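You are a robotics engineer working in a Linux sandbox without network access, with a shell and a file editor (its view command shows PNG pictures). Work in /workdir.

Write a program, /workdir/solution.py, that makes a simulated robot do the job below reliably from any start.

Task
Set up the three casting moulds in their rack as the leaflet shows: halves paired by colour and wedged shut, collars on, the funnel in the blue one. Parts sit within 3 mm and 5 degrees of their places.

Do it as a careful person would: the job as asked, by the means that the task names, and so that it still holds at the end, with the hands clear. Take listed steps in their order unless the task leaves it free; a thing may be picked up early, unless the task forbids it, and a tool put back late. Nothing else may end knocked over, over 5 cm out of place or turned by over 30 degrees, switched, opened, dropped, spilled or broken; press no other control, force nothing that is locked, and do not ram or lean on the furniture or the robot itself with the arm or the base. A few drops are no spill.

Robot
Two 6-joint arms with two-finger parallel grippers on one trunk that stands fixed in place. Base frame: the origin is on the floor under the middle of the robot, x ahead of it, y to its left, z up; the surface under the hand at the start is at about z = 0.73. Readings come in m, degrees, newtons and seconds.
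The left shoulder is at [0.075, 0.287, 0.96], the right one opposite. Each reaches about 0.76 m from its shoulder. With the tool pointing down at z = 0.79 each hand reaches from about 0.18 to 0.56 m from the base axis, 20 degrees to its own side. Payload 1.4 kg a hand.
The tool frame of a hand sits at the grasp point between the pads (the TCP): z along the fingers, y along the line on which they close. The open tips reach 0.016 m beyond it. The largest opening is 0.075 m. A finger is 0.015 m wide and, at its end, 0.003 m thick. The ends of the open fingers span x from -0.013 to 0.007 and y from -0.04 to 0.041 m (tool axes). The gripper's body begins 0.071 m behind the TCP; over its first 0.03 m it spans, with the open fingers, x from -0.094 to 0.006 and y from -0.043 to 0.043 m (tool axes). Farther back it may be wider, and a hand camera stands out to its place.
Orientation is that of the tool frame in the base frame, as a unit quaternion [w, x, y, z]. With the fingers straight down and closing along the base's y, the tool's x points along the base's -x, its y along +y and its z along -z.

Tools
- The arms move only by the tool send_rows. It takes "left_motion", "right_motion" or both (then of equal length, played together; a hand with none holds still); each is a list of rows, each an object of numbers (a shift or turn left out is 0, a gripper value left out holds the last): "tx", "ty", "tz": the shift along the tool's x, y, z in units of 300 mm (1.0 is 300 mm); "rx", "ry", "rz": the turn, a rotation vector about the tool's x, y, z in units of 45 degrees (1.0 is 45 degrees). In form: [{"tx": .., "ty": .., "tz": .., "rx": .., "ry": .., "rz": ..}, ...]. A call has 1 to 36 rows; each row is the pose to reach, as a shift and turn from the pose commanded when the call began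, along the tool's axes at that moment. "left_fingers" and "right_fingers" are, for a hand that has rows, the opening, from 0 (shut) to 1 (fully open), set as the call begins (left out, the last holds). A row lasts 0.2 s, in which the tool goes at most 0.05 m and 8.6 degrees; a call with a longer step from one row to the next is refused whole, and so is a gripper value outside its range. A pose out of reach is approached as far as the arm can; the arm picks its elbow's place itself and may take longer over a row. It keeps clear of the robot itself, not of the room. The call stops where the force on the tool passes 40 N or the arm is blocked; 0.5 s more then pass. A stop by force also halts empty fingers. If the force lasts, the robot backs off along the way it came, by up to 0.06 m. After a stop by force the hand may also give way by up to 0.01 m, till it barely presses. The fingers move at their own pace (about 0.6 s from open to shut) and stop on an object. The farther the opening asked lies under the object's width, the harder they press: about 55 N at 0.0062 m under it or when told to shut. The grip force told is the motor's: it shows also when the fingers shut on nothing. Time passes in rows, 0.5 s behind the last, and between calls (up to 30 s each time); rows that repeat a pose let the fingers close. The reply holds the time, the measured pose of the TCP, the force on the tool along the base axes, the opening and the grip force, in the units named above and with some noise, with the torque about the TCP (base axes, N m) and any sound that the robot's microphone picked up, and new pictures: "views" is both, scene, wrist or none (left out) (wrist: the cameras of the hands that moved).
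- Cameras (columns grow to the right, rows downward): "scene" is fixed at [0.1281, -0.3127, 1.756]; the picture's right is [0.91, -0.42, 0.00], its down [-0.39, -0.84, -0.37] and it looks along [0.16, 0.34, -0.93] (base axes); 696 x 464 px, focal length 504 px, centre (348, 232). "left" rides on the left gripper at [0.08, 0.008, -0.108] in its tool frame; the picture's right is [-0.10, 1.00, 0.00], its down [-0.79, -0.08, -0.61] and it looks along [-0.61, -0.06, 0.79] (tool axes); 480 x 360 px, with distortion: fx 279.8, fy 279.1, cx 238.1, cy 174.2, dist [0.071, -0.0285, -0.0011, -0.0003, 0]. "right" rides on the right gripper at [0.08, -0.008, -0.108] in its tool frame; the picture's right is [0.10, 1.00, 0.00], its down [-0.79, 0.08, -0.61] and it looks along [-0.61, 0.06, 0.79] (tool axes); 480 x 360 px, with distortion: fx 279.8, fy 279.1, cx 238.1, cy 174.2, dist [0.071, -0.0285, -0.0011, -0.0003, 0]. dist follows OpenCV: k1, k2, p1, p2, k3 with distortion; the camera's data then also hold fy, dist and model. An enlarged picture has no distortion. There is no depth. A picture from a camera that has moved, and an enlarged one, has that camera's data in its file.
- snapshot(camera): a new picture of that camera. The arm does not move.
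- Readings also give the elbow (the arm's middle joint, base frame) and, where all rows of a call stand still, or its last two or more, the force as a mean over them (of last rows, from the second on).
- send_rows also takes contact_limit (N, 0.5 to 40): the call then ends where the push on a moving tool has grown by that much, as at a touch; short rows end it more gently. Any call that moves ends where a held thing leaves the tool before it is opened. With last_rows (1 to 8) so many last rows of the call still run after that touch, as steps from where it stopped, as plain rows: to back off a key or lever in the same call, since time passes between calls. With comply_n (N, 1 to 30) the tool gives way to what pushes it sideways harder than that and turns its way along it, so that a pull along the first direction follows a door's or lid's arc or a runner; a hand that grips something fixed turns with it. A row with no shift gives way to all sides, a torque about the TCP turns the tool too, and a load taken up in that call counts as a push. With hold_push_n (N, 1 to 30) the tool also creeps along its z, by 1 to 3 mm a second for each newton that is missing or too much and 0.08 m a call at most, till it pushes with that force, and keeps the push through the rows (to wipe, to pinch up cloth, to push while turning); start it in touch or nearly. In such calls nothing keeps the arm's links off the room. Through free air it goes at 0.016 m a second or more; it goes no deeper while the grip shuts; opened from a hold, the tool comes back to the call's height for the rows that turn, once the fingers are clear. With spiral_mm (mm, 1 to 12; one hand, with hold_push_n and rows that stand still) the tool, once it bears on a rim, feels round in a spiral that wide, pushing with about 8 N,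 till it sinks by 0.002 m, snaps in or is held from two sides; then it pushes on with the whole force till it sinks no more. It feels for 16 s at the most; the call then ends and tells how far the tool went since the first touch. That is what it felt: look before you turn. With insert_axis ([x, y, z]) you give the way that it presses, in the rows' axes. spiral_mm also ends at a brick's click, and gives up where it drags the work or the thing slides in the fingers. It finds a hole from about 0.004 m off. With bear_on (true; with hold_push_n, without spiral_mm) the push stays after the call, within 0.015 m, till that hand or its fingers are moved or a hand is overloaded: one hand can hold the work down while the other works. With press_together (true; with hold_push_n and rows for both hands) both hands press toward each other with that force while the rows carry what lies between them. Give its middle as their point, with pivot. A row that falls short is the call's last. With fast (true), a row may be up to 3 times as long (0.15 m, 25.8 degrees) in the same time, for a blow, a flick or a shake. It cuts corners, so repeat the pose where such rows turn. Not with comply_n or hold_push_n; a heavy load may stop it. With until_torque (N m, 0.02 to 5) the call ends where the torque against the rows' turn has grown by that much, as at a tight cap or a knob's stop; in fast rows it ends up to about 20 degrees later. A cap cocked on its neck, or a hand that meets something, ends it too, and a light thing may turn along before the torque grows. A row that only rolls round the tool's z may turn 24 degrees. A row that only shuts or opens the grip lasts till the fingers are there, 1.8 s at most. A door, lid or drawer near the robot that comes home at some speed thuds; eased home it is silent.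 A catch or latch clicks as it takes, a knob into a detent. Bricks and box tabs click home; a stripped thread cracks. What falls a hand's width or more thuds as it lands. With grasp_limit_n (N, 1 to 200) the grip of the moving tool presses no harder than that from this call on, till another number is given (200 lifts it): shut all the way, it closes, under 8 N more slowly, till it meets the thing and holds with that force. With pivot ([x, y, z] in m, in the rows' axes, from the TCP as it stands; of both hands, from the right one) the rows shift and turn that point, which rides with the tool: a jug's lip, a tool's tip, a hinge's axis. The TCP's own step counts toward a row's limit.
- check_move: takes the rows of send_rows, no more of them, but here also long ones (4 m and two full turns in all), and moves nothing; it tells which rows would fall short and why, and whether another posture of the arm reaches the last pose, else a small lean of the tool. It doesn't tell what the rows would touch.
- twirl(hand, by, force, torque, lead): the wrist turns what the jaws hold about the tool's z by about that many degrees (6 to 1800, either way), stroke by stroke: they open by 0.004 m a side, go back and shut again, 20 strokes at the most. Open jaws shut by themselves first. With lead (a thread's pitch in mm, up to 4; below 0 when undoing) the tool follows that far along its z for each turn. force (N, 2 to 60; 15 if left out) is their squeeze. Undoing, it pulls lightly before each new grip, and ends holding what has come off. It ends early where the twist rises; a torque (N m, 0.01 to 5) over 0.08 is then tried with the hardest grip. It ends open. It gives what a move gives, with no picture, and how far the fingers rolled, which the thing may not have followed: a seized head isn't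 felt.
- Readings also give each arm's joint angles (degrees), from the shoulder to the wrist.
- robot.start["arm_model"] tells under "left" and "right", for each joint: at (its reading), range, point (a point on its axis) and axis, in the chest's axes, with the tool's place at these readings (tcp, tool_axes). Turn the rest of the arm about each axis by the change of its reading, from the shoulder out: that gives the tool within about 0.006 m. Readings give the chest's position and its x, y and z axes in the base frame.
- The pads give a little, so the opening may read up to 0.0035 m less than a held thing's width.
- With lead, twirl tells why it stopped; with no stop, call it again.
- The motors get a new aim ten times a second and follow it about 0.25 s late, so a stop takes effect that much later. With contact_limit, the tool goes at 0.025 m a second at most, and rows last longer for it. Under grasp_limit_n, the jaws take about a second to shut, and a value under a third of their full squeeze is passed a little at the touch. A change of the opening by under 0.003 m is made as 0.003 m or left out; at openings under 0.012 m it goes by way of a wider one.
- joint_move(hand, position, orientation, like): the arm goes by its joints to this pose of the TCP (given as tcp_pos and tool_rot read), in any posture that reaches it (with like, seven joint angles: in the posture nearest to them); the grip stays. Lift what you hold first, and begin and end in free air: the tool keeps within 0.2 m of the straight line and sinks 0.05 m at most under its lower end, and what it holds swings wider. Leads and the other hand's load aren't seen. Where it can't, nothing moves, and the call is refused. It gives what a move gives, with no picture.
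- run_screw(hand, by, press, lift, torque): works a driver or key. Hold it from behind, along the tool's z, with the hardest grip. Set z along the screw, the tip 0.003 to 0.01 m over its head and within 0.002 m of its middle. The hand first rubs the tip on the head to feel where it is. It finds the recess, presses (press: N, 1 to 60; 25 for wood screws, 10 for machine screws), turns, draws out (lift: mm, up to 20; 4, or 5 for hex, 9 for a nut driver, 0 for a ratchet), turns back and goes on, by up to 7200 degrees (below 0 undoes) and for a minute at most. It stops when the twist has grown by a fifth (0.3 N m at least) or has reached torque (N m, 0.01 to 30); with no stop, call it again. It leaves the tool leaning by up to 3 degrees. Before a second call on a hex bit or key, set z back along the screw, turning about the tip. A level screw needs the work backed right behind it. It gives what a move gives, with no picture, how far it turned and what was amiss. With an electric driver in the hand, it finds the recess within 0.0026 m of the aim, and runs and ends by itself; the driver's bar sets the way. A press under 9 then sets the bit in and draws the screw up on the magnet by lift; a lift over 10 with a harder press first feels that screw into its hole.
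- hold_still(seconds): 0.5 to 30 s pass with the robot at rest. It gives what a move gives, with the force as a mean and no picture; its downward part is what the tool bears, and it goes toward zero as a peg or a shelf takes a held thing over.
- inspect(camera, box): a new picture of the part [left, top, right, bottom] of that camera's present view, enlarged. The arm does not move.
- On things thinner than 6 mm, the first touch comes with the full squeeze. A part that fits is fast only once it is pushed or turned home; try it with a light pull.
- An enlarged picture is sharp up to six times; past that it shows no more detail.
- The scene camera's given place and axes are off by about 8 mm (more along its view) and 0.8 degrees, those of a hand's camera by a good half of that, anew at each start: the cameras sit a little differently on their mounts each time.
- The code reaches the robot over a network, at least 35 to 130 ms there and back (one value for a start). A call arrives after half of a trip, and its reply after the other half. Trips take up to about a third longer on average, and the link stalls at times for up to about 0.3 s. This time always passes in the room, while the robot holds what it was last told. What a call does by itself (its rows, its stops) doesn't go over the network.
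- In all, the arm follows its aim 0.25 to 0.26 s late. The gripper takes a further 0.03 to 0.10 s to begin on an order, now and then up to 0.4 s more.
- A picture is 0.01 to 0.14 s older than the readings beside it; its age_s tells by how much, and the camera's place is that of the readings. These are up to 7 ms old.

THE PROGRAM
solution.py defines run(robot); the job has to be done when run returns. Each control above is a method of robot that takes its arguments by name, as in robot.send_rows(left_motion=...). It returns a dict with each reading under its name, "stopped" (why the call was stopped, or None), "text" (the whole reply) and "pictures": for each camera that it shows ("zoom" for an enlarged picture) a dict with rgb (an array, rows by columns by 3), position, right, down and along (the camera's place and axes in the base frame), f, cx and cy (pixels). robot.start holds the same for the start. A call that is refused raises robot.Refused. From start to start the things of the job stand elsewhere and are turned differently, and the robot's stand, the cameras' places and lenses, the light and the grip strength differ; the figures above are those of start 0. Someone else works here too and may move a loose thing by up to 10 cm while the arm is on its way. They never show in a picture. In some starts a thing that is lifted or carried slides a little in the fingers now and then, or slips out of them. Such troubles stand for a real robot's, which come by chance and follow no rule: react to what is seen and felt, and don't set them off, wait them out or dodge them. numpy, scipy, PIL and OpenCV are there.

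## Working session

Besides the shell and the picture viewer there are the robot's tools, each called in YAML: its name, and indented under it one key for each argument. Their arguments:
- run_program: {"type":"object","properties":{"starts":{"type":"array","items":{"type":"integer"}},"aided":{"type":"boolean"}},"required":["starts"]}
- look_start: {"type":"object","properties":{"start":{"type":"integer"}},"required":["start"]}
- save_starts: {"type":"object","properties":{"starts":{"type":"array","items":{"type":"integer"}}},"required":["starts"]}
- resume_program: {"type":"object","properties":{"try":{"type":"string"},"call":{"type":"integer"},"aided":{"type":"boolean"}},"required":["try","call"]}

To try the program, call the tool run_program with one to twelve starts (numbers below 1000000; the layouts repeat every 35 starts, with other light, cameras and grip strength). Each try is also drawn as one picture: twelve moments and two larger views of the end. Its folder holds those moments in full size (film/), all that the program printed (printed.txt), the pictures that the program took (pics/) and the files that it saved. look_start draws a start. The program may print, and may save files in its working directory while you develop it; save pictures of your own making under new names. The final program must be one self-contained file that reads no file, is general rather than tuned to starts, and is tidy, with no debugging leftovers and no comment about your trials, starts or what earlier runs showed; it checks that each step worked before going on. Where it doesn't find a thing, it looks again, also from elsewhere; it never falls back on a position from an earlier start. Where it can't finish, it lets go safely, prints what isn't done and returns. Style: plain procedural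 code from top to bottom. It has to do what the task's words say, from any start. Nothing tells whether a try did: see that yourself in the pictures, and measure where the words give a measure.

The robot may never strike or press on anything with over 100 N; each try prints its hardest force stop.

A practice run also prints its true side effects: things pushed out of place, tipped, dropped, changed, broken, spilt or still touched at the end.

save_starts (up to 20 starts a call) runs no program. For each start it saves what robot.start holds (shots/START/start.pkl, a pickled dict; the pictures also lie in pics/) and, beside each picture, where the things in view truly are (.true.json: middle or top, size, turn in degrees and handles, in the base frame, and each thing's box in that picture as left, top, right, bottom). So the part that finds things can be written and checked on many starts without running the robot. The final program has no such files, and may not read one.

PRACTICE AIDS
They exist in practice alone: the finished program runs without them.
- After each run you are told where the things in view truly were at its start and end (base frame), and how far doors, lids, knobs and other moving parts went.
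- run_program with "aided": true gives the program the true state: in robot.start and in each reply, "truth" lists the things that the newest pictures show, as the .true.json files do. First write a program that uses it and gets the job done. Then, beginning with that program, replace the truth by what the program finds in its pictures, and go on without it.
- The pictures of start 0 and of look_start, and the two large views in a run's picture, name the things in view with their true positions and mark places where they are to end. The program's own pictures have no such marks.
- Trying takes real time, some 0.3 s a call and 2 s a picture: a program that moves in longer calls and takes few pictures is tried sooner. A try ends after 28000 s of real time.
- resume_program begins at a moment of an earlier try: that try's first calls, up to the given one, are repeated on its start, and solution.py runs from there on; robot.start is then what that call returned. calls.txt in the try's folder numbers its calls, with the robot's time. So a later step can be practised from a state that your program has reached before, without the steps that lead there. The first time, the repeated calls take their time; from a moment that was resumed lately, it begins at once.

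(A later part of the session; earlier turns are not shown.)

View /workdir/tmp/a.png

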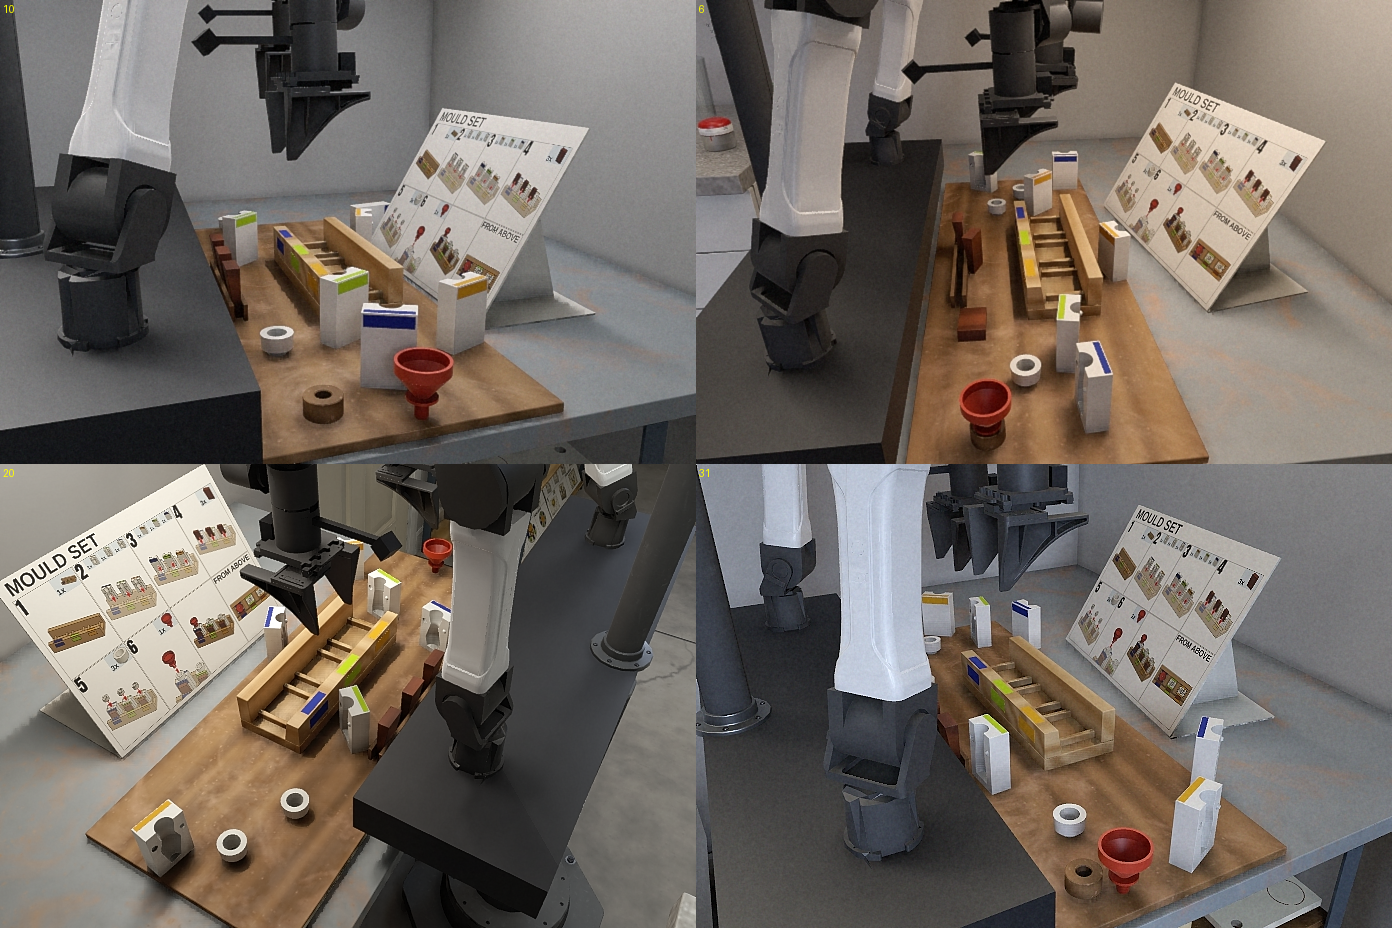

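```bash
cd /workdir && ls && cat build.sh && wc -l src/* dev/* && cat src/p1_frames.py src/p2_shapes.py
```

```text
__pycache__
build.sh
dev
pics
runs
shots
solution.py
src
start0
tmp
#!/bin/bash
# usage: build.sh [dev script]; without one, builds the clean program
cd /workdir
if [ -z "$1" ]; then cat src/p*.py | grep -v '# dbg$' > solution.py; else cat src/p*.py dev/hooks.py "$@" > solution.py; fi
python -m py_compile solution.py
  132 src/p1_frames.py
  209 src/p2_shapes.py
  228 src/p3_vision.py
  185 src/p4_motion.py
  187 src/p5_seeing.py
   86 dev/base0.py
  154 dev/cal.py
   15 dev/e1.py
   34 dev/e2.py
   24 dev/e3.py
   35 dev/e4.py
   19 dev/e5.py
   28 dev/e6.py
   31 dev/hooks.py
   46 dev/lib.py
    9 dev/mont.py
 1422 total
"""Set up the three casting moulds in their rack, in the order of the leaflet.

Lengths are in metres and angles in degrees.  A pose is a 4 x 4 matrix in the base frame.
The bench frame lies on the board under the middle of the rack, x towards its back wall.
"""
import heapq
from types import SimpleNamespace

import cv2
import numpy as np
from scipy.spatial import ConvexHull
from scipy.spatial.transform import Rotation

S = SimpleNamespace()


# ---------------------------------------------------------------- frames

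def turn(axis, degrees):
    angle = np.radians(np.asarray(degrees, float))
    i, j = {"x": (1, 2), "y": (2, 0), "z": (0, 1)}[axis]
    pose = np.broadcast_to(np.eye(4), angle.shape + (4, 4)).copy()
    pose[..., i, i] = pose[..., j, j] = np.cos(angle)
    pose[..., j, i], pose[..., i, j] = np.sin(angle), -np.sin(angle)
    return pose


def shift(x=0.0, y=0.0, z=0.0):
    offset = np.stack(np.broadcast_arrays(x, y, z), -1)
    pose = np.broadcast_to(np.eye(4), offset.shape[:-1] + (4, 4)).copy()
    pose[..., :3, 3] = offset
    return pose


def inverse(pose):
    result = pose.copy()
    result[..., :3, :3] = np.swapaxes(pose[..., :3, :3], -1, -2)
    result[..., :3, 3:] = -result[..., :3, :3] @ pose[..., :3, 3:]
    return result


def transform(pose, points):
    return np.asarray(points) @ np.swapaxes(pose[..., :3, :3], -1, -2) + pose[..., None, :3, 3]


def place_of(pose, point):
    return pose[..., :3, :3] @ np.asarray(point, float) + pose[..., :3, 3]


def from_vector(vector):
    """The pose for a rotation vector in radians followed by a shift."""
    pose = shift(*vector[3:])
    pose[:3, :3] = Rotation.from_rotvec(vector[:3]).as_matrix()
    return pose


def to_vector(pose):
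    return np.concatenate([Rotation.from_matrix(pose[..., :3, :3]).as_rotvec(), pose[..., :3, 3]], -1)


def length(vectors):
    return np.sqrt((vectors * vectors).sum(-1))


def unit(vectors):
    return vectors / (length(vectors)[..., None] + 1e-12)


def heading(pose):
    return np.degrees(np.arctan2(pose[1, 0] - pose[0, 1], pose[0, 0] + pose[1, 1]))


def ramp(value, zero, one):
    return np.clip((value - zero) / (one - zero), 0, 1)


# ---------------------------------------------------------------- arms

SIDE = {"left": 1, "right": -1}
OTHER = {"left": "right", "right": "left"}
JOINT_LOW = np.array([-148.0, -88, 2, -88, 2, -118])
JOINT_HIGH = np.array([173.0, 118, 175, 88, 178, 118])
PARKED = np.array([-55.0, -25, 105, 75, 90, 0])
OVERVIEW = np.array([25.0, -15, 105, 80, 90, 25])
DOWN = turn("y", 180)
OPEN = 0.075


def link_poses(hand, q):
    """Poses of the upper arm, the forearm, the wrist link and the tool at joint angles q."""
    side, q = SIDE[hand], np.moveaxis(np.asarray(q, float), -1, 0)
    upper = shift(0.06, 0.3 * side, 0.96) @ turn("z", -side * q[0]) @ shift(0.02) @ turn("y", q[1])
    fore = upper @ shift(z=0.264) @ turn("y", q[2] - 90)
    wrist = fore @ shift(0.245, 0, 0.06) @ turn("y", q[3])
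    flange = wrist @ shift(0.074) @ turn("z", side * (q[4] - 90)) @ turn("x", -side * q[5])
    return upper, fore, wrist, flange @ shift(0.1663, 0, -0.044) @ turn("y", 90)


def tool_at(hand, q):
    return link_poses(hand, q)[3]


def joints_for(hand, tool):
    """Joint angles that give a tool pose; they hold NaN where it is out of reach."""
    side = SIDE[hand]
    wrist = place_of(tool, (-0.044, 0, -0.1663)) - (0.06, 0.3 * side, 0.96)
    swing = np.arctan2(wrist[..., 1], wrist[..., 0])
    local = turn("z", -np.degrees(swing)) @ tool
    yaw = np.arcsin(np.clip(local[..., 1, 2], -1, 1))
    pitch = np.arctan2(-local[..., 2, 2], local[..., 0, 2]) % (2 * np.pi)
    pitch = np.where(pitch > 1.5 * np.pi, pitch - 2 * np.pi, pitch)
    rest = turn("z", -np.degrees(yaw)) @ turn("y", -np.degrees(pitch)) @ local
    roll = np.arctan2(rest[..., 2, 1], rest[..., 1, 1])
    out = np.hypot(wrist[..., 0], wrist[..., 1]) - 0.02 - 0.074 * np.cos(pitch)
    up = wrist[..., 2] + 0.074 * np.sin(pitch)
    upper, fore = 0.264, np.hypot(0.245, 0.06)
    cosine = (out ** 2 + up ** 2 - upper ** 2 - fore ** 2) / (2 * upper * fore)
    bend = np.arccos(np.where(abs(cosine) < 0.995, cosine, np.nan))
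    shoulder = np.arctan2(out, up) - np.arctan2(fore * np.sin(bend), upper + fore * np.cos(bend))
    elbow = bend + np.arctan2(0.06, 0.245)
    angles = [-side * swing, shoulder, elbow, pitch - shoulder - elbow + np.pi / 2, side * yaw + np.pi / 2, -side * roll]
    return np.degrees(np.stack(angles, -1))


def joint_room(q):
    """Degrees left to the nearest joint stop; negative where there is no such posture."""
    return np.nan_to_num(np.minimum(q - JOINT_LOW, JOINT_HIGH - q).min(-1), nan=-99.0)


def camera_mount(hand):
    side = SIDE[hand]
    return shift(0.08, 0.008 * side, -0.1085) @ turn("z", 90 + 5.57 * side) @ turn("x", -37.7)


# ---------------------------------------------------------------- shapes
# A shape has points on its edges, to be matched with pictures, and convex solids, which hide
# things and must not be hit.  An edge point is a row: place, direction, the normals of the
# faces on its left and right, their colours, and whether it shows in outline only.

PLAIN, WHITE, STRIPE, BLUE, GREEN, YELLOW, BROWN, RED, WOOD, DARK = range(10)
COLOUR_NAMES = {BLUE: "blue", GREEN: "green", YELLOW: "yellow"}
SLOTS = {BLUE: 0.1, GREEN: 0.0, YELLOW: -0.1}
BOARD = (-0.209, 0.121, -0.42, 0.42)
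TABLE_Z, FLOOR_Z, RIB_Z, MOULD_Z = -0.012, 0.020, 0.032, 0.105
BACK_X, JOINT_X, FRONT_X, HOLDER_X = 0.0345, 0.0065, -0.0215, -0.1593


def edge(start, end, left, right, colours, step, outline=False):
    start, end = np.asarray(start, float), np.asarray(end, float)
    count = max(1, int(length(end - start) / step))
    points = start + np.outer((np.arange(count) + 1) / (count + 1), end - start)
    return np.c_[points, np.tile(np.r_[unit(end - start), left, right, colours, outline], (count, 1))]


def moved_edges(pose, edges):
    vectors = edges[:, :12].reshape(-1, 4, 3) @ pose[:3, :3].T
    vectors[:, 0] += pose[:3, 3]
    return np.c_[vectors.reshape(-1, 12), edges[:, 12:]]


def profile_sides(profile):
    """Start, end, outward normal and previous normal of each side of an anticlockwise x-z profile."""
    corners = np.array([(x, 0.0, z) for x, z in profile])
    ends = np.roll(corners, -1, 0)
    normals = unit(np.cross((0, 1, 0), ends - corners))
    return zip(corners, ends, normals, np.roll(normals, 1, 0))


def prism_edges(profile, near, far, colour, step):
    y, both, edges = np.array([0.0, 1, 0]), (colour, colour), []
    for start, end, normal, previous in profile_sides(profile):
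        edges += [edge(start + near * y, start + far * y, normal, previous, both, step),
                  edge(start + near * y, end + near * y, -y, normal, both, step),
                  edge(end + far * y, start + far * y, y, normal, both, step)]
    return np.vstack(edges)


def lathe_edges(profile, colour):
    rings, lines = [], []
    for start, end, normal, previous in profile_sides(profile):
        if normal @ previous < 0.9:
            rings.append(np.r_[start, 0, 1, 0, normal, previous, colour, colour, 0])
        if normal[0] > 0.3:
            left, right = turn("z", (-5, 5))[:, :3, :3] @ normal
            lines.append(edge(start, end, left, right, (colour, colour), 0.003, True))
    return np.vstack([moved_edges(pose, np.vstack(rings + lines)) for pose in turn("z", np.arange(0, 360, 10))])


def patch_edges(pose, half_x, half_y, colours, step=0.004):
    corners = [(-half_x, -half_y, 0), (half_x, -half_y, 0), (half_x, half_y, 0), (-half_x, half_y, 0)]
    sides = [edge(corners[i - 1], corners[i], (0, 0, 1), (0, 0, 1), colours, step) for i in range(4)]
    return moved_edges(pose, np.vstack(sides))


def solid(corners):
    corners = np.array(corners, float)
    middle = (corners.min(0) + corners.max(0)) / 2
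    planes = np.unique(ConvexHull(corners).equations.round(7) + 0.0, axis=0)
    return SimpleNamespace(corners=corners, planes=planes, middle=middle, radius=length(corners - middle).max())


def moved_solid(pose, body):
    return SimpleNamespace(corners=transform(pose, body.corners), planes=body.planes @ inverse(pose),
                           middle=place_of(pose, body.middle), radius=body.radius)


def rectangle(x0, x1, z0, z1):
    return [(x0, z0), (x1, z0), (x1, z1), (x0, z1)]


def prism(profile, near, far):
    return solid([(x, y, z) for x, z in profile for y in (near, far)])


def lathe(profile):
    return solid([(r * np.cos(a), r * np.sin(a), z) for r, z in profile for a in np.arange(12) * np.pi / 6])


def shape(edges, solids, rests=(), axial=False):
    """rests are the turns in which it can lie on a level surface; axial shapes are round about z."""
    corners = np.vstack([body.corners for body in solids])
    middle = (corners.min(0) + corners.max(0)) / 2
    rests = [rest @ shift(*-middle) for rest in rests]
    rests = [shift(z=-transform(rest, corners)[:, 2].min()) @ rest for rest in rests]
    return SimpleNamespace(edges=np.vstack(edges), solids=solids, corners=corners, middle=middle, rests=rests, axial=axial)


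def half_shape():
    """A mould half stands on its origin with its cavity towards x."""
    profile = rectangle(-0.014, 0.014, 0, 0.085)
    block = prism_edges(profile, -0.029, 0.029, WHITE, 0.004)
    block = block[length(block[:, :3] - (0.014, 0, 0.085)) > 0.0145]
    rim = np.array([[0.013, 0, 0.085, 0, 1, 0, -1, 0, 0.1, 0, 0, 1, WHITE, WHITE, 0]])
    notch = [moved_edges(shift(0.014) @ turn("z", angle), rim) for angle in range(105, 256, 15)]
    top = patch_edges(shift(-0.009, 0, 0.085), 0.004, 0.027, (STRIPE, PLAIN))
    back = patch_edges(shift(-0.014, 0, 0.076) @ turn("y", -90), 0.007, 0.027, (STRIPE, PLAIN))
    rests = [*turn("y", (0, 90, -90, 180)), *turn("x", (90, -90))]
    return shape([block, top, back] + notch, [prism(profile, -0.029, 0.029)], rests)


def wedge_shape():
    """A wedge stands on its thin end, its flat face through the origin and towards x."""
    profile = [(-0.007, 0), (0, 0), (0, 0.07), (-0.018, 0.07)]
    rests = [*turn("y", (0, -81, 90, -55, 55)), *turn("x", (90, -90))]
    return shape([prism_edges(profile, -0.02, 0.02, BROWN, 0.003)], [prism(profile, -0.02, 0.02)], rests)


def collar_shape():
    profile = [(0.0075, 0), (0.0118, 0), (0.0118, 0.008), (0.0195, 0.008), (0.0195, 0.026), (0.012, 0.026)]
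    edges = lathe_edges(profile, WHITE)
    edges = edges[np.hypot(edges[:, 0], edges[:, 1]) > 0.01]
    return shape([edges], [lathe(profile[1:3]), lathe(profile[3:5])], turn("y", (0, 90, 180)), True)


def funnel_shape():
    profile = [(0.004, 0), (0.0067, 0), (0.0067, 0.02), (0.016, 0.02), (0.016, 0.023), (0.0075, 0.023),
               (0.028, 0.048), (0.028, 0.06), (0.025, 0.06), (0.025, 0.049), (0.004, 0.024)]
    edges = lathe_edges(profile, RED)
    inner = (edges[:, 2] > 0.0235) & (edges[:, 2] < 0.055) & (edges[:, 14] == 0) & (np.hypot(edges[:, 0], edges[:, 1]) < 0.027)
    solids = [lathe(profile[1:3]), lathe(profile[3:5]), lathe(profile[5:8])]
    return shape([edges[~inner]], solids, turn("y", (0, 66, 180)), True)


def bench_shape():
    """The rack on its board, with the rails that hold the wedges and the ring that holds the funnel."""
    front = [(-0.056, FLOOR_Z), (-0.0295, FLOOR_Z), (-0.0355, 0.062), (-0.056, 0.062)]
    trough = [(-0.056, 0), (0.056, 0), (0.056, 0.07), (BACK_X, 0.07), (BACK_X, FLOOR_Z)] + front[1:]
    board = rectangle(*BOARD[:2], TABLE_Z, 0)
    edges = [prism_edges(trough, -0.155, 0.155, WOOD, 0.008), prism_edges(board, *BOARD[2:], WOOD, 0.02)]
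    solids = [prism(part, -0.155, 0.155) for part in
              (rectangle(-0.056, 0.056, 0, FLOOR_Z), rectangle(BACK_X, 0.056, FLOOR_Z, 0.07), front)]
    for colour, y in SLOTS.items():
        edges += [patch_edges(shift(-0.047, y, 0.062), 0.007, 0.025, (colour, PLAIN)),
                  patch_edges(shift(-0.056, y, 0.0415) @ turn("y", -90), 0.0105, 0.025, (colour, PLAIN))]
        for near in (y + 0.0305, y - 0.0375):
            ribs = prism_edges(rectangle(-0.025, 0.034, FLOOR_Z, RIB_Z), near, near + 0.007, PLAIN, 0.007)
            edges.append(ribs[(ribs[:, 2] > RIB_Z - 1e-4) & (abs(ribs[:, 3]) > 0.9)])
    for x in (-0.171, -0.153):
        rail = rectangle(x, x + 0.0054, 0, 0.024)
        edges.append(prism_edges(rail, -0.11, 0.11, PLAIN, 0.02))
        solids.append(prism(rail, -0.11, 0.11))
    ring = moved_solid(shift(-0.119, -0.365), lathe([(0.02, 0), (0.02, 0.021)]))
    return shape(edges, solids + [ring, prism(board, *BOARD[2:])])


def leaflet_shape():
    """The leaflet leans back from its lower edge, which lies on the origin."""
    sheet = patch_edges(turn("y", -60) @ shift(0.15), 0.15, 0.21, (WHITE, PLAIN), 0.012)
    return shape([sheet], [prism([(-0.002, 0), (0.19, 0), (0.155, 0.265), (0.15, 0.265)], -0.21, 0.21)])


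# Sections of a finger: z in the tool frame, the x of its two edges, and its thickness.
FINGER = np.array([(0.0153, 0.0018, 0.006, 0.0022), (0.0103, -0.0077, 0.0064, 0.003), (0.0008, -0.0157, 0.0071, 0.0042),
                   (-0.0092, -0.0225, 0.0079, 0.005), (-0.0212, -0.0301, 0.0089, 0.0073), (-0.0322, -0.0372, 0.0097, 0.0113),
                   (-0.0412, -0.058, 0.0104, 0.0141), (-0.06, -0.095, 0.012, 0.026)])


def finger_outline():
    """The open fingers as the hand's own camera sees them."""
    edges, facing = [], (0.6, 0, -0.8)
    for side in (1, -1):
        inner = [(back, side * OPEN / 2, z) for z, back, _, _ in FINGER[5::-1]]
        outer = [(front, side * (OPEN / 2 + thick), z) for z, _, front, thick in FINGER[:7]]
        line = np.array(inner + outer)[::side]
        edges += [edge(a, b, facing, facing, (DARK, PLAIN), length(b - a) / 4.5) for a, b in zip(line, line[1:])]
    edges = np.vstack(edges)
    return SimpleNamespace(edges=edges, solids=[], corners=edges[:, :3], middle=np.zeros(3))


def hand_solids(opening):
    """What hides the view from a hand's camera, in the tool frame."""
    solids = [prism(rectangle(-0.095, 0.014, -0.085, -0.052), -0.07, 0.07)]
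    for side in (1, -1):
        for sections in (FINGER[:5], FINGER[4:]):
            solids.append(solid([(x + np.sign(x) * 0.001, side * (opening / 2 + y), z + 0.001) for z, back, front, thick in sections
                                 for x in (back - 0.002, front) for y in (-0.0005, thick + 0.001)]))
    return solids


def hand_balls(opening):
    """Balls (x, y, z, radius) in the tool frame that fill the fingers, the gripper and its camera."""
    balls = []
    for z in (0.0145, 0.009, 0.002, -0.006, -0.015, -0.026, -0.039, -0.053):
        back, front, thick = (np.interp(-z, -FINGER[:, 0], FINGER[:, i]) for i in (1, 2, 3))
        radius = max(thick / 2, 0.0015)
        for x in np.linspace(back + radius - 0.002, front - radius, 2 + int((front - back) / (0.008 + thick))):
            balls += [(x, side * (opening / 2 + radius), z, radius) for side in (1, -1)]
    wide = max(0.03, opening / 2 + 0.012)
    balls += [(x, y, -0.077, 0.018) for x in (-0.083, -0.043, -0.003) for y in (-wide, 0, wide)]
    balls += [(-0.05, 0, z, 0.044) for z in (-0.11, -0.14, -0.17)]
    balls += [(x, 0, -0.125, 0.018) for x in (0.005, 0.03, 0.055)]
    balls += [(0.09 + x, y, -0.119 + z, 0.012) for x, z in ((0.012, 0), (-0.012, 0), (0, 0.012), (0, -0.012)) for y in (-0.014, 0.014)]
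    return np.array(balls)


SHAPES = {"half": half_shape(), "wedge": wedge_shape(), "collar": collar_shape(), "funnel": funnel_shape(),
          "bench": bench_shape(), "leaflet": leaflet_shape()}
FORE_BALLS = np.array([(0, 0, 0, 0.055)] + [(x, 0, 0.06, 0.045) for x in (0.06, 0.12, 0.18, 0.245)])
WRIST_BALLS = np.array([(0.04, 0, 0, 0.045), (0.074, 0, 0.03, 0.04)])
TRUNK = [prism(rectangle(-0.09, 0.15, 0.87, 0.893), -0.42, 0.42), prism(rectangle(-0.09, -0.02, 0.893, 1.9), -0.04, 0.04)]
TRUNK += [moved_solid(shift(0.065, y), lathe([(0.06, 0.893), (0.06, 1.01)])) for y in (-0.3, 0.3)]
```

```bash
cd /workdir && cat src/p3_vision.py src/p4_motion.py
```

```text
# ---------------------------------------------------------------- pictures

NO_FIT = SimpleNamespace(score=0.0, support=0.0, tint=0.0, share=0.0, count=0)


def colour_maps(rgb):
    """How well each pixel fits each colour, from 0 to 1."""
    red, green, blue = np.moveaxis(np.log(rgb + 8), -1, 0)
    a, b, value = red - green, blue - green, rgb.max(-1)
    maps = np.zeros((10,) + value.shape, np.float32)
    strong = ramp(-b - a, 0.4, 0.7)
    maps[BLUE] = ramp(b, 0.25, 0.45)
    maps[GREEN] = strong * ramp(a, 0.12, 0.02)
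    maps[YELLOW] = strong - maps[GREEN]
    maps[STRIPE] = maps[BLUE] + strong
    reddish = ramp(a + 0.8 * b, 0.08, 0.2)
    maps[RED] = reddish * ramp(a, 0.7, 0.9)
    maps[BROWN] = reddish * ramp(a, 1.15, 0.95)
    neutral = ramp(np.hypot(a - 0.03, b + 0.04), 0.3, 0.14)
    maps[WHITE] = neutral * ramp(value, 30, 70)
    maps[DARK] = neutral * ramp(value, 100, 50)
    maps[WOOD] = ramp(a - b, 0.15, 0.35) * (1 - strong) * (1 - reddish)
    return maps


def make_view(picture, camera, blockers=()):
    smooth = cv2.GaussianBlur(picture["rgb"].astype(np.float32), (0, 0), 0.7)
    return SimpleNamespace(camera=camera, blockers=list(blockers), smooth=smooth, colours=colour_maps(smooth),
                           focal=np.array([picture["f"], picture.get("fy", picture["f"])]),
                           centre=np.array([picture["cx"], picture["cy"]]) - 0.5,
                           dist=np.array(picture.get("dist", np.zeros(5)), float),
                           size=np.array(smooth.shape[1::-1]), features=None)


def project(view, points):
    local = (points - view.camera[..., None, :3, 3]) @ view.camera[..., :3, :3]
    depth = np.maximum(local[..., 2], 1e-3)
    x, y = local[..., 0] / depth, local[..., 1] / depth
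    k1, k2, p1, p2, _ = view.dist
    r = np.minimum(x * x + y * y, 1.3)
    gain = 1 + k1 * r + k2 * r * r
    bent = [x * gain + 2 * p1 * x * y + p2 * (r + 2 * x * x), y * gain + p1 * (r + 2 * y * y) + 2 * p2 * x * y]
    return np.stack(bent, -1) * view.focal + view.centre, depth


def in_frame(view, pixels, border=4):
    return ((pixels > border) & (pixels < view.size - 1 - border)).all(-1)


def point_on_level(view, pixel, z):
    """Where the ray through a pixel comes down to the height z."""
    flat = (np.asarray(pixel, float) - view.centre) / view.focal
    flat = cv2.undistortPoints(flat.reshape(1, 1, 2), np.eye(3), view.dist).ravel()
    ray = view.camera[:3, :3] @ np.r_[flat, 1]
    return view.camera[:3, 3] + ray * (z - view.camera[2, 3]) / min(ray[2], -0.05)


def hidden(solids, points, eye):
    if not solids:
        return np.zeros(len(points), bool)
    planes = np.vstack([body.planes for body in solids])
    firsts = np.cumsum([0] + [len(body.planes) for body in solids[:-1]])
    outside = points @ planes[:, :3].T + planes[:, 3] + 0.0004
    rate = (eye - points) @ planes[:, :3].T + 1e-12
    enter = np.maximum.reduceat(np.where(rate < 0, -outside / rate, 0), firsts, 1)
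    leave = np.minimum.reduceat(np.where(rate > 0, -outside / rate, 1), firsts, 1)
    return (np.maximum(enter, 0) < np.minimum(leave, 1)).any(1)


def in_the_way(view, solids, form, pose):
    """Those solids that lie near the line of sight to a shape."""
    eye, middle = view.camera[:3, 3], place_of(pose, form.middle)
    size, sight = length(form.corners - form.middle).max(), middle - eye
    near = []
    for body in solids:
        part = np.clip((body.middle - eye) @ sight / (sight @ sight), 0, 1)
        if length(eye + part * sight - body.middle) < body.radius + size:
            near.append(body)
    return near


def edges_in_view(view, form, pose, blockers):
    """The edge points of a shape that show: places, pixels, left normals and the colours on both sides."""
    eye = place_of(inverse(pose), view.camera[:3, 3])
    edges = form.edges
    sight = unit(eye - edges[:, :3])
    left, right = (edges[:, 6:9] * sight).sum(1), (edges[:, 9:12] * sight).sum(1)
    clear = (np.maximum(left, right) > 0.12) & (np.minimum(abs(left), abs(right)) > 0.06)
    shows = np.where(edges[:, 14] > 0, left * right < 0, clear)
    edges, faces = edges[shows], np.c_[left, right][shows] > 0
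    points = transform(pose, edges[:, :3])
    pixels = project(view, points)[0]
    keep = in_frame(view, pixels)
    if len(form.solids) > 1:
        keep[keep] = ~hidden(form.solids, edges[keep, :3], eye)
    keep[keep] = ~hidden(blockers, points[keep], view.camera[:3, 3])
    edges, faces, points, pixels = edges[keep], faces[keep], points[keep], pixels[keep]
    along = unit(project(view, points + edges[:, 3:6] @ pose[:3, :3].T * 1e-4)[0] - pixels)
    colours = edges[:, 12:14].astype(int)
    own = faces & (colours != PLAIN)
    signs = np.where(own, 1.0, -0.5) * (np.where(own, colours, colours[:, ::-1]) != PLAIN)
    return SimpleNamespace(points=points, pixels=pixels, normals=along[:, ::-1] * (1, -1), share=len(points) / max(1, shows.sum()),
                           colours=np.where(own, colours, colours[:, ::-1]), signs=signs)


def colour_at(view, colours, pixels):
    spots = np.clip(np.rint(pixels).astype(int), 0, view.size - 1)
    return view.colours[colours, spots[..., 1], spots[..., 0]]


def match_edges(view, seen, reach):
    """For each edge point, the offset along its normal to the likeliest edge, and that edge's strength."""
    offsets = np.arange(-reach - 2, reach + 3)
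    lines = seen.pixels[:, None] + offsets[:, None] * seen.normals[:, None]
    along = seen.normals[:, None, ::-1] * (1, -1)
    profile = sum(cv2.remap(view.smooth, (lines + step * along).astype(np.float32), None, cv2.INTER_LINEAR,
                            borderMode=cv2.BORDER_REPLICATE) for step in (-1.5, 0, 1.5)) / 3
    slope = length(profile[:, 2:] - profile[:, :-2]) / 2
    before, peak, after = slope[:, :-2], slope[:, 1:-1], slope[:, 2:]
    strength = ramp(peak / (profile[:, 2:-2].mean(-1) + 40), 0.012, 0.07) * ((peak >= before) & (peak > after))
    fitting = (colour_at(view, seen.colours[:, :1], lines[:, 4:]) * seen.signs[:, :1]
               + colour_at(view, seen.colours[:, 1:], lines[:, :-4]) * seen.signs[:, 1:])
    merit = np.sqrt(strength) * (1.1 + fitting) * np.exp(-0.7 * (offsets[2:-2] / reach) ** 2)
    best = np.arange(len(merit)), merit.argmax(1)
    fine = 0.5 * (before[best] - after[best]) / np.minimum(before[best] - 2 * peak[best] + after[best], -1e-6)
    return offsets[2:-2][best[1]] + np.clip(fine, -1, 1), strength[best]


def belief(angles, shifts, frame=np.eye(4)):
    """Information matrix for a pose that is known to within these degrees and metres along a frame's axes."""
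    axes = np.kron(np.eye(2), frame[:3, :3])
    return axes @ np.diag(1 / np.r_[np.radians(angles), shifts] ** 2) @ axes.T


def fit_shape(view, form, pose, prior, blockers=(), reaches=(8, 5, 3, 2, 2), expected=None):
    """Moves a shape until its edges lie on those of the picture; prior ties it to the expected pose."""
    expected = pose if expected is None else expected
    blockers = in_the_way(view, view.blockers + list(blockers), form, pose)
    for reach in reaches:
        seen = edges_in_view(view, form, pose, blockers)
        if len(seen.points) < 12:
            return NO_FIT
        offsets, strength = match_edges(view, seen, reach)
        middle = place_of(pose, form.middle)
        local = transform(inverse(view.camera), seen.points)
        scaled = seen.normals * view.focal / local[:, 2:]
        slope = np.c_[scaled, -(scaled * local[:, :2]).sum(1) / local[:, 2]] @ view.camera[:3, :3].T
        jacobian = np.c_[np.cross(seen.points - middle, slope), slope]
        drift = np.r_[to_vector(pose @ inverse(expected))[:3], middle - place_of(expected, form.middle)]
        step, noise = np.zeros(6), max(1.0, reach / 2)
        for spread in (1.0, 0.5, 0.3, 0.3, 0.3):
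            weight = np.sqrt(strength) / (1 + ((offsets - jacobian @ step) / (spread * reach)) ** 2) ** 2 / noise ** 2
            information = (jacobian.T * weight) @ jacobian
            step = np.linalg.solve(information + prior, (jacobian.T * weight) @ offsets - prior @ drift)
        pose = shift(*middle) @ from_vector(step) @ shift(*-middle) @ pose
    support = np.mean(np.sqrt(strength) * np.exp(-((offsets - jacobian @ step) / 0.9) ** 2))
    sides = seen.pixels[:, None] + seen.normals[:, None] * np.array([[2.0], [-2.0]])
    own = seen.signs > 0
    tints = [colour_at(view, colour, sides[own & (seen.colours == colour)]).mean() for colour in np.unique(seen.colours[own])
             if (own & (seen.colours == colour)).sum() > 5]
    tint = np.mean(tints) if tints else 0.0
    return SimpleNamespace(pose=pose, score=support * min(1.0, 0.25 + tint), support=support, tint=tint, share=seen.share,
                           count=len(seen.points), information=information, seen=seen)


def feature_maps(view):
    """The colour maps followed by maps of edges in eight directions, all widened for a coarse search."""
    if view.features is None:
        light = view.smooth.mean(-1) + 40
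        dx, dy = (cv2.Sobel(view.smooth, -1, i, 1 - i, scale=0.125) for i in (1, 0))
        xx, xy, yy = (dx * dx).sum(-1), (dx * dy).sum(-1), (dy * dy).sum(-1)
        strength = ramp(np.sqrt(xx + yy) / light, 0.02, 0.09)
        direction = np.arctan2(2 * xy, xx - yy)
        edges = [cv2.dilate((strength * ramp(np.cos(direction - k * np.pi / 4), 0.3, 0.85)).astype(np.float32), np.ones((2, 2)), anchor=(0, 0))
                 for k in range(8)]
        view.features = np.stack([cv2.copyMakeBorder(cv2.GaussianBlur(layer, (0, 0), 1.2), *[64] * 4, cv2.BORDER_CONSTANT)
                                  for layer in list(view.colours) + edges])
    return view.features


def slide_shape(view, form, poses, reach, blockers=(), stride=3):
    """Slides each pose over the picture by up to reach pixels; gives merits and poses, the best first."""
    features = feature_maps(view)
    _, rows, columns = features.shape
    steps = np.arange(-(min(reach, 57) // stride), min(reach, 57) // stride + 1) * stride
    slides = np.stack(np.meshgrid(steps, steps), -1).reshape(-1, 2).astype(int)
    blockers, found = in_the_way(view, view.blockers + list(blockers), form, poses[0]), []
    for pose in poses:
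        seen = edges_in_view(view, form, pose, blockers)
        if len(seen.points) < 15 or seen.share < 0.2:
            continue
        some = np.linspace(0, len(seen.points) - 1, min(len(seen.points), len(form.edges) // 6 + 20)).astype(int)
        pixels, normals = seen.pixels[some], seen.normals[some]
        direction = np.rint(np.arctan2(normals[:, 1], normals[:, 0]) * 8 / np.pi).astype(int) % 8
        layers = np.r_[10 + direction, seen.colours[some].T.ravel()]
        signs = seen.signs[some].T.ravel()
        weights = np.r_[np.ones(len(some)), 0.5 * signs] / (len(some) + 0.5 * signs[signs > 0].sum() + 6)
        spots = np.rint(np.r_[pixels, pixels + 2.5 * normals, pixels - 2.5 * normals]).astype(int) + 64
        index = (layers * rows + spots[:, 1]) * columns + spots[:, 0]
        merits = weights @ features.ravel()[index[:, None] + slides @ (1, columns)]
        depth = project(view, seen.points)[1].mean()
        move = view.camera[:3, :2] @ (slides[merits.argmax()] / view.focal * depth)
        found.append((merits.max(), shift(*move) @ pose))
    return sorted(found, key=lambda item: -item[0])


def blobs(mask, smallest):
    """Middle and area of each patch of a mask, the largest first."""
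    count, _, stats, middles = cv2.connectedComponentsWithStats(mask.astype(np.uint8))
    return sorted([(middles[i], stats[i, 4]) for i in range(1, count) if stats[i, 4] >= smallest], key=lambda item: -item[1])


def outline_mask(view, solids, grow):
    mask = np.zeros(view.size[::-1], np.uint8)
    for body in solids:
        pixels, depth = project(view, body.corners)
        if (depth > 0.01).sum() > 2:
            cv2.fillConvexPoly(mask, cv2.convexHull(np.clip(pixels[depth > 0.01], -3000, 3000).astype(np.int32)), 1)
    return cv2.dilate(mask, np.ones((2 * grow + 1, 2 * grow + 1))) > 0


def find_shape(view, form, poses, reach, prior, blockers=(), tries=3, expected=None):
    """The best fit that comes of sliding these poses over the picture."""
    starts = slide_shape(view, form, poses, reach, blockers)[:tries]
    fits = [fit_shape(view, form, pose, prior, blockers, expected=expected) for _, pose in starts]
    return max(fits, key=lambda fit: fit.score, default=NO_FIT)


# ---------------------------------------------------------------- moving the arms
# Plans are made in true joint angles.  They differ from the readings by an error that is
# learnt from the pictures, and the readings trail the aim by the joints' friction.

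FRICTION = np.array([0.2, 0.6, 0.3, 0.2, 0.3, 0.3])
PLAY = np.array([0.16, 0.04, 0.03, 0.04, 0.03, 0.05])


class Trouble(Exception):
    """A step did not go as planned."""


def sag(q):
    """How far the links bend down at the joints, which grows with the lever of the gripper's weight."""
    slopes = np.radians(np.cumsum(q[..., 1:4], -1))
    wrist = 0.14 * np.sin(slopes[..., 2])
    elbow = wrist + 0.25 * np.sin(slopes[..., 1] - 0.24)
    shoulder = elbow + 0.264 * np.sin(slopes[..., 0])
    return np.stack([0 * wrist, 1.5 * (shoulder - 0.3), 1.5 * (elbow - 0.25), 2.5 * wrist, 0 * wrist, 0 * wrist], -1)


def joints_now(hand):
    return S.read[hand] + sag(S.read[hand]) + S.play[hand] + S.offset[hand]


def tool_now(hand):
    return tool_at(hand, joints_now(hand))


def as_read(hand, q):
    return q - sag(q) - S.offset[hand]


def take_readings(reply):
    S.reply = reply
    for hand in SIDE:
        w, x, y, z = reply[hand + "_tool_rot"]
        tool = shift(*reply[hand + "_tcp_pos"])
        tool[:3, :3] = Rotation.from_quat([x, y, z, w]).as_matrix()
        q = joints_for(hand, tool)
        q = q if np.isfinite(q).all() else np.delete(np.array(reply[hand + "_joint angles"], float), 2)
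        S.play[hand] = np.clip(S.play.get(hand, 0) + S.read.get(hand, q) - q, -PLAY, PLAY)
        S.read[hand] = q
        S.opening[hand] = reply[hand + "_opening"]


def send(hand, aims, step=0.04, **options):
    """Leads the arm through these joint aims in rows no longer than step; a stop on the way is a Trouble."""
    path, previous = [], S.aim[hand]
    for aim in aims:
        tools = tool_at(hand, np.linspace(previous, aim, 25))
        moves = to_vector(inverse(tools[:-1]) @ tools[1:])
        count = 24 * max(length(moves[:, 3:]).max() / step, np.degrees(length(moves[:, :3]).max()) / min(8.0, 400 * step))
        path += list(np.linspace(previous, aim, int(count) + 2)[1:])
        previous = aim
    while path:
        part, path = np.array(path[:36]), path[36:]
        moves = to_vector(inverse(tool_at(hand, S.aim[hand])) @ tool_at(hand, part))
        rows = [dict(zip(("rx", "ry", "rz", "tx", "ty", "tz"), map(float, move / np.repeat((np.pi / 4, 0.3), 3)))) for move in moves]
        reply = S.robot.send_rows(**{hand + "_motion": rows}, **options)
        take_readings(reply)
        S.aim[hand] = part[-1]
        if reply["stopped"] or "out of reach" in reply["text"]:
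            S.aim[hand] = S.read[hand]
            raise Trouble(f"the {hand} arm stopped short ({reply['stopped'] or 'out of reach'})")


def aim_for(hand, q, coming_from):
    """The aim that brings the joints to rest at q, against their friction."""
    return as_read(hand, q) + (FRICTION + PLAY) * np.clip((q - coming_from) / 0.15, -1, 1)


def glide(hand, tool, step=0.02, **options):
    """Moves the tool along a straight line."""
    start = tool_now(hand)
    move = to_vector(inverse(start) @ tool)
    parts = np.linspace(0, 1, 2 + int(length(move[3:]) / 0.018))
    path = joints_for(hand, np.array([start @ from_vector(move * part) for part in parts]))
    if joint_room(as_read(hand, path[1:])).min() < 0:
        raise Trouble(f"the {hand} arm cannot follow a straight line here")
    send(hand, aim_for(hand, path[1:], path[:-1]), step, **options)


def set_fingers(hand, opening, **options):
    send(hand, [S.aim[hand]] * 4, **{hand + "_fingers": float(np.clip(opening / OPEN, 0, 1))}, **options)


# ---------------------------------------------------------------- keeping clear

def solids_of(things):
    return [moved_solid(thing.pose, body) for thing in things for body in SHAPES[thing.kind].solids]


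def obstacles(*but):
    table = moved_solid(S.bench.pose, prism(rectangle(-0.6, 0.6, -0.1, TABLE_Z), -0.9, 0.9))
    return TRUNK + [table] + solids_of([thing for thing in [S.bench] + S.things if not any(thing is x for x in but)])


def ball_gaps(centres, radii, solids, enough=0.03):
    """For each set of balls, its distance from the nearest solid, counted up to enough."""
    flat, sizes = centres.reshape(-1, 3), np.broadcast_to(radii, centres.shape[:-1]).ravel()
    gaps = np.full(len(flat), enough)
    low, high = flat.T - sizes - enough, flat.T + sizes + enough
    for body in solids:
        least, most = body.corners.min(0), body.corners.max(0)
        near = np.flatnonzero((low[2] < most[2]) & (low[1] < most[1]) & (high[1] > least[1]))
        near = near[(low[0, near] < most[0]) & (high[0, near] > least[0]) & (high[2, near] > least[2])]
        beyond = (flat[near] @ body.planes[:, :3].T + body.planes[:, 3]).max(1, initial=-1.0) - sizes[near]
        gaps[near] = np.minimum(gaps[near], beyond)
    return gaps.reshape(centres.shape[:-1]).min(-1)


def outer_points(kind):
    """Points on and between the corners of a part, to stand for it among obstacles."""
    corners = SHAPES[kind].corners[::1 if len(SHAPES[kind].corners) < 10 else 5]
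    pairs = np.triu_indices(len(corners))
    return np.unique(((corners[pairs[0]] + corners[pairs[1]]) / 2).round(3), axis=0)


def arm_gaps(hand, q, opening, solids, load=None):
    """The room left round the arm at each posture; load holds the points of a carried part in the tool frame."""
    _, fore, wrist, tool = link_poses(hand, q)
    balls = hand_balls(opening)
    if load is not None:
        balls = np.vstack([balls, np.c_[load, np.zeros(len(load))]])
    groups = ((tool, balls), (wrist, WRIST_BALLS), (fore, FORE_BALLS))
    centres = np.concatenate([transform(pose, group[:, :3]) for pose, group in groups], -2)
    return ball_gaps(centres, np.concatenate([group[:, 3] for _, group in groups]), solids)


def joint_distance(a, b):
    return length((a - b) * (1, 1, 1, 0.6, 0.6, 0.3))


def leg_is_clear(hand, a, b, opening, solids, load):
    """Whether the arm keeps its distance from a to b; near the ends it may be as close as it is there."""
    path = np.linspace(a, b, 3 + int(joint_distance(a, b) / 2))
    gaps, tips = arm_gaps(hand, path, opening, solids, load), tool_at(hand, path)[:, :3, 3]
    wanted = np.minimum(gaps[0] + 0.2 * length(tips - tips[0]), gaps[-1] + 0.2 * length(tips - tips[-1]))
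    return (gaps > np.minimum(wanted, 0.02) - 0.002).all()


def find_route(hand, start, goal, opening, solids, load):
    """The shortest chain of postures that leads to the goal clear of everything, or None."""
    if leg_is_clear(hand, start, goal, opening, solids, load):
        return [goal]
    ends = tool_at(hand, np.array([start, goal]))
    raised = joints_for(hand, shift(z=np.array([0.03, 0.06, 0.1, 0.15]))[:, None] @ ends).reshape(-1, 6)
    between = start + S.random.rand(80, 1).round(1) * (goal - start) + S.random.randn(80, 6) * (10, 12, 12, 10, 8, 15) - (0, 12, 0, 0, 0, 0)
    ways = np.vstack([raised, between, OVERVIEW])
    ways = ways[joint_room(as_read(hand, ways)) > 2]
    nodes = np.vstack([start, goal, ways[arm_gaps(hand, ways, opening, solids, load) > 0.02]])
    queue, done = [(0.0, 0.0, [0])], set()
    while queue:
        _, cost, chain = heapq.heappop(queue)
        last = chain[-1]
        if last in done or (last and not leg_is_clear(hand, nodes[chain[-2]], nodes[last], opening, solids, load)):
            continue
        if last == 1:
            return list(nodes[chain[1:]])
        done.add(last)
        for i in set(range(len(nodes))) - done:
            so_far = cost + joint_distance(nodes[last], nodes[i]) + 3
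            heapq.heappush(queue, (so_far + 1.3 * joint_distance(nodes[i], nodes[1]), so_far, chain + [i]))
    return None


def travel(hand, goal, held=None, **options):
    """Brings an arm to a posture through free air, after the other arm has made way."""
    if goal is not PARKED and joint_distance(joints_now(OTHER[hand]), PARKED) > 10:
        travel(OTHER[hand], PARKED)
    start = joints_now(hand)
    load = transform(held.grip, outer_points(held.kind)) if held else None
    opening = max(S.opening[hand], OPEN * options.get(hand + "_fingers", 0))
    route = find_route(hand, start, goal, opening, obstacles(held), load)
    if route is None:
        raise Trouble(f"no clear way for the {hand} arm")
    last_aim = aim_for(hand, goal, ([start] + route)[-2])
    corners = [as_read(hand, q) for q in route[:-1] for _ in range(2)]
    near_goal = last_aim + (([start] + route)[-2] - goal) * min(0.3, 2 / (joint_distance(([start] + route)[-2], goal) + 1e-6))
    send(hand, corners + [near_goal, last_aim, last_aim], 0.03 if held else 0.045, **options)
    if abs(S.aim[hand] - S.read[hand]).max() > 2:
        S.aim[hand] = S.read[hand]
```

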